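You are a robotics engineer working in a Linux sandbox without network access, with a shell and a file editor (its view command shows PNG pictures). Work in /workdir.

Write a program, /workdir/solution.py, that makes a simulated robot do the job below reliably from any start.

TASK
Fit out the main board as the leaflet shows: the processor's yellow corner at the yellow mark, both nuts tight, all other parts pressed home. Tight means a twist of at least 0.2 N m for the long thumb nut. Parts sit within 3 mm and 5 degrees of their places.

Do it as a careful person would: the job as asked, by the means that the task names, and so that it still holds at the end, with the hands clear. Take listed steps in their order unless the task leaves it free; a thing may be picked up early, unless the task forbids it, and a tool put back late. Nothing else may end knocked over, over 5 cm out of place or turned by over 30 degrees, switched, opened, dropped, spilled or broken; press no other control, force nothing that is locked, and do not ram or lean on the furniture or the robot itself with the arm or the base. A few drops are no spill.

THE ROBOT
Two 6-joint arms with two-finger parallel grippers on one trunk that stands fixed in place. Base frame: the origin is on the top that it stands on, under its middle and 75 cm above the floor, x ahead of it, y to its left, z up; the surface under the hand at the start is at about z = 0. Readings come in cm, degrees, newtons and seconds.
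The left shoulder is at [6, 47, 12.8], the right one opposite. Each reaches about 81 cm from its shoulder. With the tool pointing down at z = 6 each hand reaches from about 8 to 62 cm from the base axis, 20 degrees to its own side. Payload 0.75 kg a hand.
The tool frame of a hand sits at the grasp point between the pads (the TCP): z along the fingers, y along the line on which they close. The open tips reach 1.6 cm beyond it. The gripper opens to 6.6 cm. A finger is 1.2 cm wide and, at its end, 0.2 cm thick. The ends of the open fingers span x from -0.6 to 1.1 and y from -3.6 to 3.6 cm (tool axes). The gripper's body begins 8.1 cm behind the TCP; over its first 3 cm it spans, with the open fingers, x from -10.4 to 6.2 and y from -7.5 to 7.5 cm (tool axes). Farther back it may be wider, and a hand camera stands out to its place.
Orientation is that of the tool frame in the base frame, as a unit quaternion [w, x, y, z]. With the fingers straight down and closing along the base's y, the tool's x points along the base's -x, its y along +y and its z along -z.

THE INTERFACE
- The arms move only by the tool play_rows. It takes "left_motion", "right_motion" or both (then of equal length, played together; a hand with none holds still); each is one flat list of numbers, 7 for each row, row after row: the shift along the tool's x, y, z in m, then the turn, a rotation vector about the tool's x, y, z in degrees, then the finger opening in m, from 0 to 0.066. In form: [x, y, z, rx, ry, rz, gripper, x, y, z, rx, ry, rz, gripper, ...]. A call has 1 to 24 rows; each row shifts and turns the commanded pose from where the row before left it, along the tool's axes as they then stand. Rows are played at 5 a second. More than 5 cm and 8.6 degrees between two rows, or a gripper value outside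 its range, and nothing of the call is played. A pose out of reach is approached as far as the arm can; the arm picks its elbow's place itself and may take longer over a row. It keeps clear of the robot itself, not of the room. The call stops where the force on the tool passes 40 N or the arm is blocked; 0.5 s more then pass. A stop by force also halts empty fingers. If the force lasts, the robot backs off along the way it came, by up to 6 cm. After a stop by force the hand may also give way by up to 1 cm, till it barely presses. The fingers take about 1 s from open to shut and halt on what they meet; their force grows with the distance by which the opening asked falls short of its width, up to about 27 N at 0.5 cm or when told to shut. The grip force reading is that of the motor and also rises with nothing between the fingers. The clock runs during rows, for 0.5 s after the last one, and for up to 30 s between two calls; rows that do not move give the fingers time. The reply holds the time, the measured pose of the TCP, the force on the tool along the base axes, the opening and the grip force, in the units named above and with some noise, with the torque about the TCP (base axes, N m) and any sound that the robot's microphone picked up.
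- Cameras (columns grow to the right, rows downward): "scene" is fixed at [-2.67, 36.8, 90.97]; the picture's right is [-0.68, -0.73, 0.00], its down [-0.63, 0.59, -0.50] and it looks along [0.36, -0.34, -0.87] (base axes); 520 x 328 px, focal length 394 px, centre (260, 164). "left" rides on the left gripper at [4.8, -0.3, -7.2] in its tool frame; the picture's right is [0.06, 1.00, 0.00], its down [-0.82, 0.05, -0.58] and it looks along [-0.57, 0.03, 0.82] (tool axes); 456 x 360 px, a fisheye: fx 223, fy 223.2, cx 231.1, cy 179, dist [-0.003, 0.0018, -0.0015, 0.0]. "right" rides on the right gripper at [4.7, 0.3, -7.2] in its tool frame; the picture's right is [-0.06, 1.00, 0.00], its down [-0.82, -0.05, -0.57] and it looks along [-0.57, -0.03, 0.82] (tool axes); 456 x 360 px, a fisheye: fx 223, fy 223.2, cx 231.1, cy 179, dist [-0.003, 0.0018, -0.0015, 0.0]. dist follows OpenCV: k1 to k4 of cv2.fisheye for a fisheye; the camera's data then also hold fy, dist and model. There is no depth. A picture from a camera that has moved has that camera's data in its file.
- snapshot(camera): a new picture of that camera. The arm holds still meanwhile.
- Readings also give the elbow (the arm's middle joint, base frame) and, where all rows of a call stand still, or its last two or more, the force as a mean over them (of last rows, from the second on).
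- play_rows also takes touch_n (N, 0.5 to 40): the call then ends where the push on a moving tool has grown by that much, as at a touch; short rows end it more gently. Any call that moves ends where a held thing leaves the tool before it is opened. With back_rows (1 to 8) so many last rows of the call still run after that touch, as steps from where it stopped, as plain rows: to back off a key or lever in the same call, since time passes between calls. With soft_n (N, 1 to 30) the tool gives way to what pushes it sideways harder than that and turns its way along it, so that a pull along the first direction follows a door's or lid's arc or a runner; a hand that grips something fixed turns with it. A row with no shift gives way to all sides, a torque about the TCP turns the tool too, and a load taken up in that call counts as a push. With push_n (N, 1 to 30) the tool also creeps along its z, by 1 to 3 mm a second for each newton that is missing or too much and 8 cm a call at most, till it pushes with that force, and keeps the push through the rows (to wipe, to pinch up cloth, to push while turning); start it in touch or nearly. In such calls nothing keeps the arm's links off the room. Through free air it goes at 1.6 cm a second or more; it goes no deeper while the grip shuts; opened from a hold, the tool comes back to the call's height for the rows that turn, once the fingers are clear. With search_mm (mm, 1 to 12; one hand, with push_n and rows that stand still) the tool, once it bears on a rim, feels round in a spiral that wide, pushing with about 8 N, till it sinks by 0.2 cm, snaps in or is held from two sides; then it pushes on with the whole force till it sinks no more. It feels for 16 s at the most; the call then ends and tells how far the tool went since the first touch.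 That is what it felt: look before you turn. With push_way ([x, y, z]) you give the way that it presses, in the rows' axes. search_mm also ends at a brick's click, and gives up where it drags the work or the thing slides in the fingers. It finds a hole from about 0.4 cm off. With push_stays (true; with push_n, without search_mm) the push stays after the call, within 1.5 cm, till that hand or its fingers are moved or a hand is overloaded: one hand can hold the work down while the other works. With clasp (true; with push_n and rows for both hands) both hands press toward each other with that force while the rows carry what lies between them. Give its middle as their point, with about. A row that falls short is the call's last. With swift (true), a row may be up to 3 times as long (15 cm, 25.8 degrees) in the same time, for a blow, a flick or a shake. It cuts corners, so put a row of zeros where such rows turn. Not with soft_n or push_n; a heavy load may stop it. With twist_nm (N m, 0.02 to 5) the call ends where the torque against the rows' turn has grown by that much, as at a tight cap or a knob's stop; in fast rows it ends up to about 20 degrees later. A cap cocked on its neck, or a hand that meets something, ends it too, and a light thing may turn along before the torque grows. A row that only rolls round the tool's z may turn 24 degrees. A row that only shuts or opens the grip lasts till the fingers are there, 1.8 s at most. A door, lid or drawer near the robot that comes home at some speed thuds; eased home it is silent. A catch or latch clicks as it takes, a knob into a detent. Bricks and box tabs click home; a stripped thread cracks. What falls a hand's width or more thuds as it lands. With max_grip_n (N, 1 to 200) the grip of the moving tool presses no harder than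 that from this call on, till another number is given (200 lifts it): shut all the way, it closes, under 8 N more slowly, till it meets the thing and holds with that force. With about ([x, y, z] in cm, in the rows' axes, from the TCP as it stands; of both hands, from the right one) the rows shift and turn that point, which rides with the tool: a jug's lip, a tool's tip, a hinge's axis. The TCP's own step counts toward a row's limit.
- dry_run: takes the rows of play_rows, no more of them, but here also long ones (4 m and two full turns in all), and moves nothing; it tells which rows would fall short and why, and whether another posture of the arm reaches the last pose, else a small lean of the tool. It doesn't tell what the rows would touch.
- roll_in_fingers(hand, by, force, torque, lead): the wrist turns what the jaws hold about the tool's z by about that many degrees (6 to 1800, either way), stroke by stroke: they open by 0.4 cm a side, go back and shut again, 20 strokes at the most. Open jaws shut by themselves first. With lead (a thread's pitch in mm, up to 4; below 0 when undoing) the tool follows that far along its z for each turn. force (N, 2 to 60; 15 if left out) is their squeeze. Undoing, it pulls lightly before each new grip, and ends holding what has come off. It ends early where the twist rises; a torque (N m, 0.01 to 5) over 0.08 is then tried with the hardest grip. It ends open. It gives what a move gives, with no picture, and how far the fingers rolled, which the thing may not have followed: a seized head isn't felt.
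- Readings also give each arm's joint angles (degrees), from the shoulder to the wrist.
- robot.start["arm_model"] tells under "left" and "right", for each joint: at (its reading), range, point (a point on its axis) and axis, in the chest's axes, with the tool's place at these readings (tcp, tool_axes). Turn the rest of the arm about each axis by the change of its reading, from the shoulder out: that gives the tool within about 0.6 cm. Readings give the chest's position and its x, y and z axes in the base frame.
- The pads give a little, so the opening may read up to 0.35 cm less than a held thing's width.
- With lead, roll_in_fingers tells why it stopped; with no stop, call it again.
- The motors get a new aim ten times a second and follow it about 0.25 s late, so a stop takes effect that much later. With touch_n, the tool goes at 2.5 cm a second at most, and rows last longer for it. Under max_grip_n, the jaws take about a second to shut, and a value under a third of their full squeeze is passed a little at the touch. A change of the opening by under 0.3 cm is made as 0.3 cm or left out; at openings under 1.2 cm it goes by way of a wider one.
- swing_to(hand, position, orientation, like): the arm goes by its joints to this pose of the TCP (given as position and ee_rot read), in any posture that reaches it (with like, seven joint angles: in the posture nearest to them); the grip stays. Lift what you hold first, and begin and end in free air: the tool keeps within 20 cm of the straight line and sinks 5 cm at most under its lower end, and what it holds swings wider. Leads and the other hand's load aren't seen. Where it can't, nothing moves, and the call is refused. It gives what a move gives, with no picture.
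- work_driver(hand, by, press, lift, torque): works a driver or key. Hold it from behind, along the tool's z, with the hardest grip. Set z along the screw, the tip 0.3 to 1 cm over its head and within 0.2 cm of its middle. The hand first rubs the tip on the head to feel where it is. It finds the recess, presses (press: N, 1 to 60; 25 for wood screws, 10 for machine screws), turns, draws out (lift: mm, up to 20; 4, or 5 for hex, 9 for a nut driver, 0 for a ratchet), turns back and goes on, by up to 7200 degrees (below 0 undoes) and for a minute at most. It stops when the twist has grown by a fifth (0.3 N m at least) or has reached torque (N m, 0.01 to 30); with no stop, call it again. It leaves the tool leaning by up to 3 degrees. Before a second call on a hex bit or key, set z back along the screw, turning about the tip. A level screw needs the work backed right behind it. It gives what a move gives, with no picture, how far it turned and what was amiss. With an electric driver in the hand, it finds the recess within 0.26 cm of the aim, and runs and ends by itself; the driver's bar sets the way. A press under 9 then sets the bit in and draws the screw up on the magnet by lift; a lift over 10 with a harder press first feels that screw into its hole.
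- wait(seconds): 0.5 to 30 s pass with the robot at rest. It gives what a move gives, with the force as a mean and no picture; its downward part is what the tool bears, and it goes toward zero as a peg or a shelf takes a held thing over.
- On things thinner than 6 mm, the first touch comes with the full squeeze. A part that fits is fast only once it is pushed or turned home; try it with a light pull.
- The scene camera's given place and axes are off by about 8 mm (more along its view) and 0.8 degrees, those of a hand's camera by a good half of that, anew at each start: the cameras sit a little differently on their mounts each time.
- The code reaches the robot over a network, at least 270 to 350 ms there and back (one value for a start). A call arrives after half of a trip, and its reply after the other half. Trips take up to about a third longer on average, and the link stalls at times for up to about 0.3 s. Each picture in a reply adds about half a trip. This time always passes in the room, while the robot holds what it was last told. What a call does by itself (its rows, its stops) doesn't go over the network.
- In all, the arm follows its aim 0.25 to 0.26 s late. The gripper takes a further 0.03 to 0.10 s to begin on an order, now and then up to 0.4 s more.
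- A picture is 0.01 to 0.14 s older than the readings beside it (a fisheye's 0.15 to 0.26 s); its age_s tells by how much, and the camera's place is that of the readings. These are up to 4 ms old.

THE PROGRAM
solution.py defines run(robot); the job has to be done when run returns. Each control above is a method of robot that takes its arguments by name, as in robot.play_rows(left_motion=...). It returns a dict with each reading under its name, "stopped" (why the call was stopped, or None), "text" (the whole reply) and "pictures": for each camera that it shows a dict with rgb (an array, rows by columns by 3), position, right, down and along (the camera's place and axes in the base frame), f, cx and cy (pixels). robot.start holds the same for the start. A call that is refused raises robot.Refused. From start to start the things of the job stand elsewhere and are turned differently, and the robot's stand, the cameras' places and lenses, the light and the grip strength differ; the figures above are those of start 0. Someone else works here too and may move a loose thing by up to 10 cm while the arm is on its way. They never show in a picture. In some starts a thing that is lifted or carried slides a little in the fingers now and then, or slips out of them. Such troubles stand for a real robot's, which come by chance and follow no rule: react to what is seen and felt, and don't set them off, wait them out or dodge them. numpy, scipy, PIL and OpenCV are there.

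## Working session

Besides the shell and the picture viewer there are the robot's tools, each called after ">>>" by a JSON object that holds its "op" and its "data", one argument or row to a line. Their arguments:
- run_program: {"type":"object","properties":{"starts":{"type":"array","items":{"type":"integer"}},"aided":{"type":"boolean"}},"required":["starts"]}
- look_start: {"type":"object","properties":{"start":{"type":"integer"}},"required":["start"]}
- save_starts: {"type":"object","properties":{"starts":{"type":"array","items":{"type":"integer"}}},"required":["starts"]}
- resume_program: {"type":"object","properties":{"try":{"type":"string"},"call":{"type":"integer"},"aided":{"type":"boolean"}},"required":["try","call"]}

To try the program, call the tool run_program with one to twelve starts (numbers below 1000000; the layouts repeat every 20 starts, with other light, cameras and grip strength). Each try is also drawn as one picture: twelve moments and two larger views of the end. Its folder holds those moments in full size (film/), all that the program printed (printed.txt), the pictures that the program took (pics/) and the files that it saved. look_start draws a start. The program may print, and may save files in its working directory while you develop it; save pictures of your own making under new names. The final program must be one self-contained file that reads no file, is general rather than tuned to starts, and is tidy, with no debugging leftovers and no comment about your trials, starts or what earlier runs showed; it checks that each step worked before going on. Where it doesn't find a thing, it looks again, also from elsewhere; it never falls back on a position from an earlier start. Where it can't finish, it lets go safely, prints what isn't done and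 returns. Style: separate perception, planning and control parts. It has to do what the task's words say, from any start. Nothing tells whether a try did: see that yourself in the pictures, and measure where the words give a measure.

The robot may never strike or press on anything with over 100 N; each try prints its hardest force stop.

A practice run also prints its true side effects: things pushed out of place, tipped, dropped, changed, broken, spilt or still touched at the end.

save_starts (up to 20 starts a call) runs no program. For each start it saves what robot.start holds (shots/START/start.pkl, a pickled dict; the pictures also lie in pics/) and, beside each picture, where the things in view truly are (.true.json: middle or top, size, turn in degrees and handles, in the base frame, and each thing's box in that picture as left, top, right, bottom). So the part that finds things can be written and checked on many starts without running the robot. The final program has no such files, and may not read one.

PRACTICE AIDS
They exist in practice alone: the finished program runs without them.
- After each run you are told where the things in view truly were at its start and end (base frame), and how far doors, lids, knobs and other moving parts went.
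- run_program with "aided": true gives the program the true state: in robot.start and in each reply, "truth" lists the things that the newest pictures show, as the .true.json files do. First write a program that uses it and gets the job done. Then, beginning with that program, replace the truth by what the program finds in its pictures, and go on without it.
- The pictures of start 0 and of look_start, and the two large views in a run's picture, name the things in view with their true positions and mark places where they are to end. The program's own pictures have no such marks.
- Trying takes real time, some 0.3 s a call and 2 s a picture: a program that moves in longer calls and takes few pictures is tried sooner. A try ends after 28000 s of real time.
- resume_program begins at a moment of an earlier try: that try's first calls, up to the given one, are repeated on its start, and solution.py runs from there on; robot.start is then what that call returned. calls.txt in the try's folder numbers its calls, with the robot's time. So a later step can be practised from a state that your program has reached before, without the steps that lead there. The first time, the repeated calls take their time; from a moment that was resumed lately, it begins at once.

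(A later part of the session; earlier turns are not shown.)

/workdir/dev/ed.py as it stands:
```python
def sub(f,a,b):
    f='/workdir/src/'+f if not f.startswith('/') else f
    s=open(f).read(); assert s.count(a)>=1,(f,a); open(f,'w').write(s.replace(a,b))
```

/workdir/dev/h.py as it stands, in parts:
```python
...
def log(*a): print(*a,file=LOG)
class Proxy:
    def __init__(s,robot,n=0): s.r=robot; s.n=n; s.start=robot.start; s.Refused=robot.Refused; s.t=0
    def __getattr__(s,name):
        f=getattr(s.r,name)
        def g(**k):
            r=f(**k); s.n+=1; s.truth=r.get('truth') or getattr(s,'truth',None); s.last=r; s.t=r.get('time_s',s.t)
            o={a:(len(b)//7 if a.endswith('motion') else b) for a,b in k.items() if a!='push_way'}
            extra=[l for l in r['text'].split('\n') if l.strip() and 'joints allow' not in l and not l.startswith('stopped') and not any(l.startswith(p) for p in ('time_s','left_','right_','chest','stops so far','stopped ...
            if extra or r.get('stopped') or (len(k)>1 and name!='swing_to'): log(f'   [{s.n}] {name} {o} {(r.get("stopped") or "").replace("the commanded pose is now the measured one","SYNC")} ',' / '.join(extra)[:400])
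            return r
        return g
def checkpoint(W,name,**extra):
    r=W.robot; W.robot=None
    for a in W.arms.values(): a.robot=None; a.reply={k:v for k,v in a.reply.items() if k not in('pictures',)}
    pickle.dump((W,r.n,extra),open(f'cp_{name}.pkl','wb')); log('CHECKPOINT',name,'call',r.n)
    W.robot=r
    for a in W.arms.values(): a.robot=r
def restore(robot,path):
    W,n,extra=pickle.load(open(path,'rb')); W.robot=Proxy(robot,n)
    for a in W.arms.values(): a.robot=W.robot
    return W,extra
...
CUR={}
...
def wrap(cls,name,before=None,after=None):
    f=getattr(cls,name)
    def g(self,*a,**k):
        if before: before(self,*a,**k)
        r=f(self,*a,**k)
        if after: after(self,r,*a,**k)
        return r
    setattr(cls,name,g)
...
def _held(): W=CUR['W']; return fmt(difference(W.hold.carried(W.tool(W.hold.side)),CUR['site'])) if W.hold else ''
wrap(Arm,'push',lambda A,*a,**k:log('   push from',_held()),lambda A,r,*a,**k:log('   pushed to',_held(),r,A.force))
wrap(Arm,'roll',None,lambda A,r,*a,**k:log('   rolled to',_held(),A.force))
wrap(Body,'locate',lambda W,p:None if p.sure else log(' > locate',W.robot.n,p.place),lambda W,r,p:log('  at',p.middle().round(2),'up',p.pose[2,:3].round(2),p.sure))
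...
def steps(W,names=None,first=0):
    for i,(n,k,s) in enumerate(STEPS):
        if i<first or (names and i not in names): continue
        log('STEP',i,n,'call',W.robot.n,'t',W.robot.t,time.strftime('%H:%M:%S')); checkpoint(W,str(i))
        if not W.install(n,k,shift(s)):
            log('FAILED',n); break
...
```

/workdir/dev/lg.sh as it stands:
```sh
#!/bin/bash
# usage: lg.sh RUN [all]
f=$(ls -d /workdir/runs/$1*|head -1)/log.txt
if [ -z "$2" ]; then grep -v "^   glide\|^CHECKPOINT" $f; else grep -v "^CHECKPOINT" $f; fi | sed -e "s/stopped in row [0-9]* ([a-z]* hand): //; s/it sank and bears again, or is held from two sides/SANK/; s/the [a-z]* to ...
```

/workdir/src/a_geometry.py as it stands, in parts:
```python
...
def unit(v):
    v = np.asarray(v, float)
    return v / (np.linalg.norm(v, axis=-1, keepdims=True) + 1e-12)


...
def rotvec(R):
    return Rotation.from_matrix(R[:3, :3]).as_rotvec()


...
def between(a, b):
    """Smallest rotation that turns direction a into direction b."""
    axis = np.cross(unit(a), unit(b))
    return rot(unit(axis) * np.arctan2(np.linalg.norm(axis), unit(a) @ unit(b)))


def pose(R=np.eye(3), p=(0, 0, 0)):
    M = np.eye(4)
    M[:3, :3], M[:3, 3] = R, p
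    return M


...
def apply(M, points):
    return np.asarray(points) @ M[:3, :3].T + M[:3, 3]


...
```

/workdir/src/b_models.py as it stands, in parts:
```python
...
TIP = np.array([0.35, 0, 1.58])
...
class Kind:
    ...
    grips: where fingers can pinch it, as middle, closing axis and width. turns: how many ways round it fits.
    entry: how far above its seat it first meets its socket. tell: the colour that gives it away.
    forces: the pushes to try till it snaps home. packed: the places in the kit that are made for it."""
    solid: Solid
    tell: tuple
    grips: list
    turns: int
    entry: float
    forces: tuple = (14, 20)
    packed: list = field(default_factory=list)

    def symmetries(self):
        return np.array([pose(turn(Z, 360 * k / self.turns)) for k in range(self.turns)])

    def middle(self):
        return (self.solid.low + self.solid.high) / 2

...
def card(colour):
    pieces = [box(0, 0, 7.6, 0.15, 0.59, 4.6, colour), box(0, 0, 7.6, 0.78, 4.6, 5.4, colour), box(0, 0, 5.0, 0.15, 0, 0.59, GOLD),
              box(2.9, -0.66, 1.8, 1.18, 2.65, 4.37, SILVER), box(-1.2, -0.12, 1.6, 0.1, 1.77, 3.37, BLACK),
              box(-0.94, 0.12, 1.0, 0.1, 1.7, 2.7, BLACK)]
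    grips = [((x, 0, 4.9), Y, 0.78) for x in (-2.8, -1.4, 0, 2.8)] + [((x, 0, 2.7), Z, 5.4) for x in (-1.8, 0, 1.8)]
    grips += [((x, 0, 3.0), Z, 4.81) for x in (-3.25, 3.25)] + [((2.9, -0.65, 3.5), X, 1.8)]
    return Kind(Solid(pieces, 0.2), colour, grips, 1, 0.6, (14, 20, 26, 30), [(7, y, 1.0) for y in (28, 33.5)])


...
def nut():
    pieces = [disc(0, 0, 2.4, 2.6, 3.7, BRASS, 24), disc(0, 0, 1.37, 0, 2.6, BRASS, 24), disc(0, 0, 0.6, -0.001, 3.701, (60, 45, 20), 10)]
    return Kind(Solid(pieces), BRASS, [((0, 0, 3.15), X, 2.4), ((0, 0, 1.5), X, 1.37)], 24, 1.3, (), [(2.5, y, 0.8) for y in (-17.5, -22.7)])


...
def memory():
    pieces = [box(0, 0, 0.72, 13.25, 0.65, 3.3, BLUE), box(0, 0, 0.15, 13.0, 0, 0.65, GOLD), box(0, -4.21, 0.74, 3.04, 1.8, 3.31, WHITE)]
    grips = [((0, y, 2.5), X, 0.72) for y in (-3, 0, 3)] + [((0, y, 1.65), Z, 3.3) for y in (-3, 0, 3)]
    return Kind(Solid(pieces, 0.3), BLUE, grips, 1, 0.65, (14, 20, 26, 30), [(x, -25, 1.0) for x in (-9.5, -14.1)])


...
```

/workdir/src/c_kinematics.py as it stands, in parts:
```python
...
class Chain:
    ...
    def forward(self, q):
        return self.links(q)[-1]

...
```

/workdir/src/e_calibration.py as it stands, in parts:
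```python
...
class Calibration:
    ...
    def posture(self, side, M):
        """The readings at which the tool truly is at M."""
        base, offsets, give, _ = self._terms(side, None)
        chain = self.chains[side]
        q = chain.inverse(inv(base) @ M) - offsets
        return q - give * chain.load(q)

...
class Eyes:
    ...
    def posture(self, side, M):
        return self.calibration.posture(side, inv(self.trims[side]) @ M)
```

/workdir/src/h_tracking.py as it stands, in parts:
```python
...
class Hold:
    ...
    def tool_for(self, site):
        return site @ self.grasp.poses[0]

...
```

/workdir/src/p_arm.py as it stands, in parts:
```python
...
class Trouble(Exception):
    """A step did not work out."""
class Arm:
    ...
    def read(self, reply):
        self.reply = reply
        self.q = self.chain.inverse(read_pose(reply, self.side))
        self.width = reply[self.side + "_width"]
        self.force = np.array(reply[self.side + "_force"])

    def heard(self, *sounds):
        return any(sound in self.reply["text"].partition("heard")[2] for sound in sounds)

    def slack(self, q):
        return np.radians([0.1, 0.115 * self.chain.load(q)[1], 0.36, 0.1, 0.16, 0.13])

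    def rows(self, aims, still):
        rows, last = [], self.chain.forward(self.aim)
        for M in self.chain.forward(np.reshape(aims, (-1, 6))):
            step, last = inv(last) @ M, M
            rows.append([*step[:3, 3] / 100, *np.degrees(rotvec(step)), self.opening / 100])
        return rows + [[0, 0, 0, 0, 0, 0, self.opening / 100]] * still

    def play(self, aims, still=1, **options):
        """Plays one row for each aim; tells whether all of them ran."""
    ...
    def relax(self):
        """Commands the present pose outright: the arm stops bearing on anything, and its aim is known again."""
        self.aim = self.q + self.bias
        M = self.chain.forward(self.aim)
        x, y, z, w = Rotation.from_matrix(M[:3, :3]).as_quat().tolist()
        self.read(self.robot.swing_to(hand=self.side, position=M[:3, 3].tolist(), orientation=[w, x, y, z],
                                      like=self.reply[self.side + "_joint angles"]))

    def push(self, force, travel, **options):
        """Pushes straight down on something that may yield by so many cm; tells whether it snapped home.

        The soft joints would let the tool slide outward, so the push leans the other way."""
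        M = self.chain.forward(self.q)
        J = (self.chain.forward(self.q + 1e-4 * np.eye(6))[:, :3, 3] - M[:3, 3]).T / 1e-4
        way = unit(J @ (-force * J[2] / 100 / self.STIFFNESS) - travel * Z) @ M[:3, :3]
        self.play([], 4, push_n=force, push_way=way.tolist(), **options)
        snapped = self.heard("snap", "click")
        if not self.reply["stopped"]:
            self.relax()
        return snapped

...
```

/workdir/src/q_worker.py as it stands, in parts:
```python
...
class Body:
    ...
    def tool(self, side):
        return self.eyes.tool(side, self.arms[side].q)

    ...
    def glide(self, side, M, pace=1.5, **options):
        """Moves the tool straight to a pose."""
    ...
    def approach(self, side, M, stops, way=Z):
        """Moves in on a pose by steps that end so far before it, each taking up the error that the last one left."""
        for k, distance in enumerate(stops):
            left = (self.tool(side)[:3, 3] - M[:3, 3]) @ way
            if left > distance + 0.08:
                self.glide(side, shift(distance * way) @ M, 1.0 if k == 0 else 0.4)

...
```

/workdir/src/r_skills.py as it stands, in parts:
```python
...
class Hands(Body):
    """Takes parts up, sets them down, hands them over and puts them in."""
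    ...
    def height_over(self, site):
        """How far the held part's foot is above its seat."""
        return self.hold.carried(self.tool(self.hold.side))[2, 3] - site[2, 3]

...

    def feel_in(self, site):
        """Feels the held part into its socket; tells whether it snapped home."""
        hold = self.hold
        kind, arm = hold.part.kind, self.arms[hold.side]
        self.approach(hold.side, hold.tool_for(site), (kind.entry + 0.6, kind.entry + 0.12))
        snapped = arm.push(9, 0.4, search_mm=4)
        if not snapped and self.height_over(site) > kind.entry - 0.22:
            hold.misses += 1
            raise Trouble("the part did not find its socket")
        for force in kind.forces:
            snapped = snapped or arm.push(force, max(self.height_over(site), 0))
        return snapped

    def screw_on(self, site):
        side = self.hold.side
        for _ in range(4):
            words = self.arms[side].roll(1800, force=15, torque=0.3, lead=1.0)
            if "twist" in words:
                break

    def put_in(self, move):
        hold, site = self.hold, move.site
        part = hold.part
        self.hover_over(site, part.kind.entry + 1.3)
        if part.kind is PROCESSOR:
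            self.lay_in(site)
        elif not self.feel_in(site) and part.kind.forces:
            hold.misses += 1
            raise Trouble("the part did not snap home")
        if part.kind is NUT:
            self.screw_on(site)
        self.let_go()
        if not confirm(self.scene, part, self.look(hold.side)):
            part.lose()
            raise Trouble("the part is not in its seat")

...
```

```bash
cd /workdir; python - <<'EOF'
import sys; sys.path.insert(0,'dev')
from ed import sub
s=open('src/p_arm.py').read()
a=s.index('    def push(self')
s=s[:a]+'''    def give(self, force):
        """How far the joints' aims must lead for the tool to push down with a force, and how far that takes its aim."""
        J = (self.chain.forward(self.q + 1e-4 * np.eye(6))[:, :3, 3] - self.chain.forward(self.q)[:3, 3]).T / 1e-4
        lead = -force * J[2] / 100 / self.STIFFNESS
        return lead, J @ lead

    def seek(self, radius):
        """Lowers what the hand holds and feels round for a hole, leaning against the outward slide of the soft joints."""
        way = unit(self.give(9)[1] - 0.4 * Z) @ self.chain.forward(self.q)[:3, :3]
        self.play([], 4, push_n=9, push_way=way.tolist(), search_mm=radius)
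        snapped = self.heard("snap")
        if not self.reply["stopped"]:
            self.relax()
        return snapped

    def bear(self, goal, force):
        """Heads for a posture, pushes straight down there and eases off again; tells whether something snapped home."""
        lead, rest = self.give(force)[0], goal + self.bias
        loaded = rest + lead + 0.5 * np.sign(lead) * self.slack(goal)
        self.play([*np.linspace(self.aim, rest, 3)[1:], *np.linspace(rest, loaded, 5)[1:], loaded, loaded, loaded, rest])
        return self.heard("snap")

    def spin(self, end, wait, **options):
        """Waits so many rows for the fingers, then turns the last joint alone to an angle; tells whether it got there."""
        goal = np.r_[self.aim[:5], end]
        count = 1 + int(abs(end - self.aim[5]) / np.radians(23))
        return self.play([self.aim] * wait + list(np.linspace(self.aim, goal, count + 1)[1:]), **options)
'''
s=s.replace("rows.append([*step[:3, 3] / 100, *np.degrees(rotvec(step)), self.opening / 100])","rows.append(np.round([*step[:3, 3] / 100, *np.degrees(rotvec(step)), self.opening / 100], 8))")
open('src/p_arm.py','w').write(s)
s=open('src/r_skills.py').read()
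a=s.index('    def feel_in(self'); b=s.index('    def put_in(self')
s=s[:a]+'''    def feel_in(self, site):
        """Feels the held part into its socket; tells whether it snapped home."""
        hold = self.hold
        kind, arm = hold.part.kind, self.arms[hold.side]
        self.approach(hold.side, hold.tool_for(site), (kind.entry + 0.6, kind.entry + 0.12))
        snapped = arm.seek(3)
        if not snapped and self.height_over(site) > kind.entry - 0.22:
            hold.misses += 1
            raise Trouble("the part did not find its socket")
        for force in kind.forces:
            snapped = snapped or arm.bear(self.eyes.posture(hold.side, hold.tool_for(site)), force)
        return snapped

    def screw_on(self, site):
        hold = self.hold
        side, arm = hold.side, self.arms[hold.side]
        low, high = arm.chain.low[5] + 0.15, arm.chain.high[5] - 0.15

        def centre(height):
            M = self.tool(side)
            self.glide(side, pose(between(M[:3, 2], -Z) @ M[:3, :3], site[:3, 3] + (height + TIP[2]) * Z), 0.4)

        centre(apply(self.tool(side), TIP[2] * Z)[2] - site[2, 3] - 0.1)
        for stroke in range(12):
            arm.opening = 0.0
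            if not arm.spin(high, 3, twist_nm=0.3):
                break
            arm.opening = 3.2
            arm.spin(low, 3)
            centre(2.85)

'''+s[b:]
open('src/r_skills.py','w').write(s)
sub('b_models.py','grips, 1, 0.6, (14, 20, 26, 30), [(7','grips, 1, 0.6, (12, 18), [(7')
sub('b_models.py','grips, 1, 0.65, (14, 20, 26, 30), [(x','grips, 1, 0.65, (16, 24), [(x')
sub('b_models.py','forces: tuple = (14, 20)','forces: tuple = (10, 16)')
sub('b_models.py','24, 1.3, (), [(2.5','24, 1.15, (), [(2.5')
s=open('dev/h.py').read()
s=s.replace("""wrap(Arm,'push',lambda A,*a,**k:log('   push from',_held()),lambda A,r,*a,**k:log('   pushed to',_held(),r,A.force))
wrap(Arm,'roll',None,lambda A,r,*a,**k:log('   rolled to',_held(),A.force))""","""wrap(Arm,'seek',lambda A,*a,**k:log('   seek from',_held()),lambda A,r,*a,**k:log('   sought to',_held(),r))
wrap(Arm,'bear',None,lambda A,r,g,f:log('   bore',f,'to',_held(),r))
wrap(Arm,'spin',None,lambda A,r,*a,**k:log('   spun',r,'q6 %.0f'%np.degrees(A.q[5]),'e %.2f'%np.degrees(A.aim[5]-A.q[5]),(CUR['W'].tool(A.side)[:3,3]-CUR['site'][:3,3]).round(2),'w',A.width,A.force,A.reply[A.side+'_ft_torque']))""")
s=s.replace("r=f(**k); s.n+=1;","t0=time.time(); r=f(**k); CUR[name]=CUR.get(name,0)+time.time()-t0; s.n+=1;").replace("CUR={}\n","").replace("class Proxy:","CUR={}\nclass Proxy:")
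s=s.replace("time.strftime('%H:%M:%S'));","time.strftime('%H:%M:%S'),'cpu %.0f rows %.0f snap %.0f'%(time.process_time(),CUR.get('play_rows',0),CUR.get('snapshot',0)));")
open('dev/h.py','w').write(s)
EOF
cat > solution.py <<'EOF'
import sys; sys.path.insert(0,'/workdir/dev')
from h import *
@guarded
def run(robot):
    W,x=restore(robot,'/workdir/runs/018_start1/cp_10.pkl'); W.SETBACKS=1; CUR['W']=W
    _f=Hands.screw_on
    def f(W,site): checkpoint(W,'screw',site=site); _f(W,site); checkpoint(W,'screwed',site=site)
    Hands.screw_on=f
    steps(W,[10]); log('cpu',time.process_time(),CUR.get('play_rows'),CUR.get('snapshot'))
EOF
```

```text
(no output)
```

>>> {"op": "resume_program", "data": {
  "try": "018_start1",
  "call": 74,
  "aided": true
}}

```text
start 1: the program ran to its end; ended at 345 s after 56 calls; force stops 0; side effects: none; picture: runs/019_start1/film.png
truly, at the start (base frame, cm): processor middle [33.6, -16.5, 1.9], turned -90.0 degrees; heat sink middle [49.2, -29.5, 2.3], turned 105.0 degrees; processor fan middle [37.5, -28.5, 1.6], turned -90.0 degrees; long thumb nut middle [41.1, -12.3, 1.8], turned 82.0 degrees; blue memory module middle [28.0, -22.0, 2.6], turned -90.0 degrees; long thumb nut middle [38.0, -17.3, 1.8], turned -148.0 degrees; blue memory module middle [23.4, -22.0, 2.6], turned -90.0 degrees; green network card middle [37.5, 34.5, 1.6], turned -168.0 degrees; red sound card middle [37.7, 24.8, 2.0], turned 88.0 degrees; chipset cooler middle [49.9, 25.9, 1.9], turned -124.0 degrees; black beeper middle [41.3, 18.5, 1.5], turned -23.0 degrees; orange firmware module middle [31.0, 30.4, 1.5], turned 153.0 degrees; purple security module middle [50.8, 31.8, 1.5], turned -177.0 degrees; teal flash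 module middle [55.0, 22.2, 0.7], turned 94.0 degrees; yellow loopback plug middle [21.2, 32.0, 1.4], turned 0.0 degrees; yellow loopback plug middle [21.5, 24.8, 1.4], turned -117.0 degrees
truly, at the end (base frame, cm): heat sink middle [39.7, -1.5, 5.4], turned 90.0 degrees; processor fan middle [37.5, -28.5, 1.6], turned -90.0 degrees; long thumb nut middle [41.1, -12.3, 1.8], turned 82.0 degrees; blue memory module middle [28.0, -22.0, 2.6], turned -90.0 degrees; long thumb nut middle [39.6, 3.6, 6.3], turned -72.0 degrees; blue memory module middle [23.4, -22.0, 2.6], turned -90.0 degrees; green network card middle [37.5, 34.5, 1.6], turned -168.0 degrees; red sound card middle [37.7, 24.8, 2.0], turned 88.0 degrees; chipset cooler middle [49.9, 25.9, 1.9], turned -124.0 degrees; orange firmware module middle [31.0, 30.4, 1.5], turned 152.0 degrees; purple security module middle [50.8, 31.8, 1.5], turned -178.0 degrees; teal flash module middle [55.0, 22.2, 0.7], turned 94.0 degrees; yellow loopback plug middle [21.2, 32.0, 1.4], turned 0.0 degrees; yellow loopback plug middle [21.5, 24.8, 1.4], turned -117.0 degrees; white loopback plug middle [30.7, 36.2, 1.4], turned -73.0 degrees; bare main board middle [37.5, 3.1, 3.2], turned -90.0 degrees
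```

```bash
cd /workdir; dev/lg.sh 019 all | sed -n '/seat/,$p'
```

```text
 > 99 seat l w2.4 t0 c0.2
  held  0.60 n 58  [0.01 -0.00 0.00 | -0.0 0.0 -0.2] w 2.22 T err[0.08 0.10 -0.02] yaw -64/-150 tilt 1/1
   glide 102 err [-0.06 -0.07 -0.07 | -0.0 0.2 0.0] F [ 19.8 -26.3   2.2]
   seek from [-0.07 -0.07 1.20 | -0.0 0.2 0.0]
   [103] {push_n: 9, search_mm: 3}   went: [0.09, -0.18, -0.65]
   sought to [0.20 -0.35 0.04 | -4.0 -2.0 0.7] False
   glide 105 err [0.02 -0.10 0.05 | -0.4 -0.2 -0.2] F [-13.   14.6  -4.2]
   [106] {twist_nm: 0.3}   
   spun True q6 166 e 0.63 [-0.16  0.12  3.69] w 2.06 [-5.7  6.9  1.8] [-0.03, -0.24, 0.05]
   spun True q6 -166 e -0.26 [-0.05 -0.01  3.68] w 3.16 [-7.4  9.5  0. ] [-0.25, -0.11, -0.01]
   glide 108 err [-0.11 0.11 0.19 | 0.2 0.1 0.2] F [-1.4  1.7 -7.3]
   [109] {twist_nm: 0.3}   
   spun True q6 166 e 0.53 [-0.12  0.09  4.62] w 2.36 [-14.2  18.4 -12.2] [-0.42, -0.17, 0.06]
   spun True q6 -166 e -0.11 [ 0.   -0.01  5.01] w 3.16 [ 13.6 -17.5   0.7] [0.29, 0.25, -0.01]
   glide 111 err [-0.04 0.06 -0.06 | 0.1 0.0 0.4] F [-0.5  2.   3.5]
   [112] {twist_nm: 0.3}   
   spun True q6 166 e 0.39 [0.03 0.02 4.11] w 2.24 [ 1.3 -2.   2.1] [0.07, 0.19, 0.05]
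   spun True q6 -166 e -0.18 [-0.08  0.2   3.95] w 3.24 [ 1.4 -1.   2.3] [0.3, 0.22, -0.01]
   glide 114 err [0.14 0.11 0.12 | -0.1 -0.3 0.2] F [ 7.3 -8.9 -2.9]
   [115] {twist_nm: 0.3}   
   spun True q6 166 e 0.60 [ 0.05 -0.03  4.54] w 2.2 [-11.   15.7  -9.9] [-0.35, -0.26, 0.05]
   spun True q6 -166 e -0.45 [ 0.13 -0.15  5.05] w 3.2 [-1.1  1.8 -5.6] [-0.23, -0.3, -0.02]
   glide 117 err [-0.04 -0.10 0.00 | -0.3 0.0 0.4] F [ 0.6 -2.2  4.9]
   [118] {twist_nm: 0.3}   
   spun True q6 166 e 0.22 [ 0.04 -0.02  4.21] w 2.36 [  8.6 -10.2  10.2] [0.47, 0.14, 0.01]
   spun True q6 -166 e -0.23 [-0.11 -0.04  3.89] w 3.16 [ 7.3 -9.7  4. ] [0.33, 0.25, 0.01]
   glide 120 err [-0.02 0.05 -0.20 | 0.2 0.1 0.0] F [ 7.4 -9.6 -4.1]
   [121] {twist_nm: 0.3}   
   spun True q6 166 e 0.45 [-0.02  0.09  4.22] w 2.24 [ 12.4 -16.9  -0.2] [0.32, 0.26, 0.06]
   spun True q6 -166 e -0.23 [ 0.04 -0.01  4.55] w 3.22 [ 14.7 -19.    0.8] [0.4, 0.17, 0.02]
   glide 123 err [0.02 0.03 -0.30 | 0.1 0.0 0.0] F [-11.4  14.6  -2.7]
   [124] {twist_nm: 0.3}   
   spun True q6 166 e 0.25 [ 0.09 -0.04  4.02] w 2.2 [-10.7  14.2  -1.3] [-0.16, -0.41, 0.03]
   spun True q6 -166 e -0.38 [0.07 0.13 3.95] w 3.2 [-13.6  17.8  -3.4] [-0.26, -0.27, -0.07]
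   glide 126 err [0.16 -0.12 0.26 | -0.4 -0.3 0.5] F [ 4.6 -6.3 -3.9]
   [127] {twist_nm: 0.3} the held thing left the tool; SYNC  
   spun False q6 -104 e 0.00 [-0.96 -0.99  4.93] w 0.0 [ 5.3 -8.2  1.9] [0.01, -0.09, 0.01]
   glide 129 err [0.04 0.02 0.68 | -0.2 -0.4 0.1] F [-12.6  17.1  -7.5]
  confirm False False  [0.00 0.00 0.00 | 0.0 0.0 0.0] T err[-0.83 -1.05 1.07] yaw -72/-35 tilt 0/1
!! 130 first nut: the part is not in its seat
FAILED first nut
cpu 18.779003194 233.52744364738464 14.63484501838684
```

```bash
cd /workdir; ls; wc -l src/*.py dev/*.py; cat solution.py
```

```text
dev
pics
runs
shots
solution.py
src
start0
v
   184 src/a_geometry.py
   200 src/b_models.py
    90 src/c_kinematics.py
   167 src/d_camera.py
   251 src/e_calibration.py
   105 src/f_scene.py
   269 src/g_finding.py
    79 src/h_tracking.py
   103 src/j_room.py
    83 src/k_grasps.py
   161 src/l_plan.py
   107 src/p_arm.py
   140 src/q_worker.py
   171 src/r_skills.py
    58 src/t_job.py
    70 dev/ba.py
   106 dev/base.py
    41 dev/boardfit.py
    62 dev/cal.py
     3 dev/ed.py
    71 dev/eng.py
    28 dev/exp1.py
    26 dev/fing.py
    35 dev/fix.py
    19 dev/fix2.py
     3 dev/fix3.py
    17 dev/fr.py
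   105 dev/h.py
    39 dev/kfit.py
    26 dev/kfit2.py
    13 dev/mk.py
    51 dev/parts.py
    19 dev/redo.py
     5 dev/sheet.py
    20 dev/show.py
     8 dev/st.py
    66 dev/survey5.py
     6 dev/t1.py
     9 dev/t10.py
    17 dev/t11.py
     8 dev/t12.py
    17 dev/t2.py
     9 dev/t3.py
    11 dev/t4.py
     3 dev/t5.py
    23 dev/t6.py
    16 dev/t7.py
    19 dev/t8.py
     2 dev/t9.py
    25 dev/tc.py
    16 dev/tf.py
    26 dev/tp.py
    14 dev/tpl.py
  3222 total
import sys; sys.path.insert(0,'/workdir/dev')
from h import *
@guarded
def run(robot):
    W,x=restore(robot,'/workdir/runs/018_start1/cp_10.pkl'); W.SETBACKS=1; CUR['W']=W
    _f=Hands.screw_on
    def f(W,site): checkpoint(W,'screw',site=site); _f(W,site); checkpoint(W,'screwed',site=site)
    Hands.screw_on=f
    steps(W,[10]); log('cpu',time.process_time(),CUR.get('play_rows'),CUR.get('snapshot'))
```

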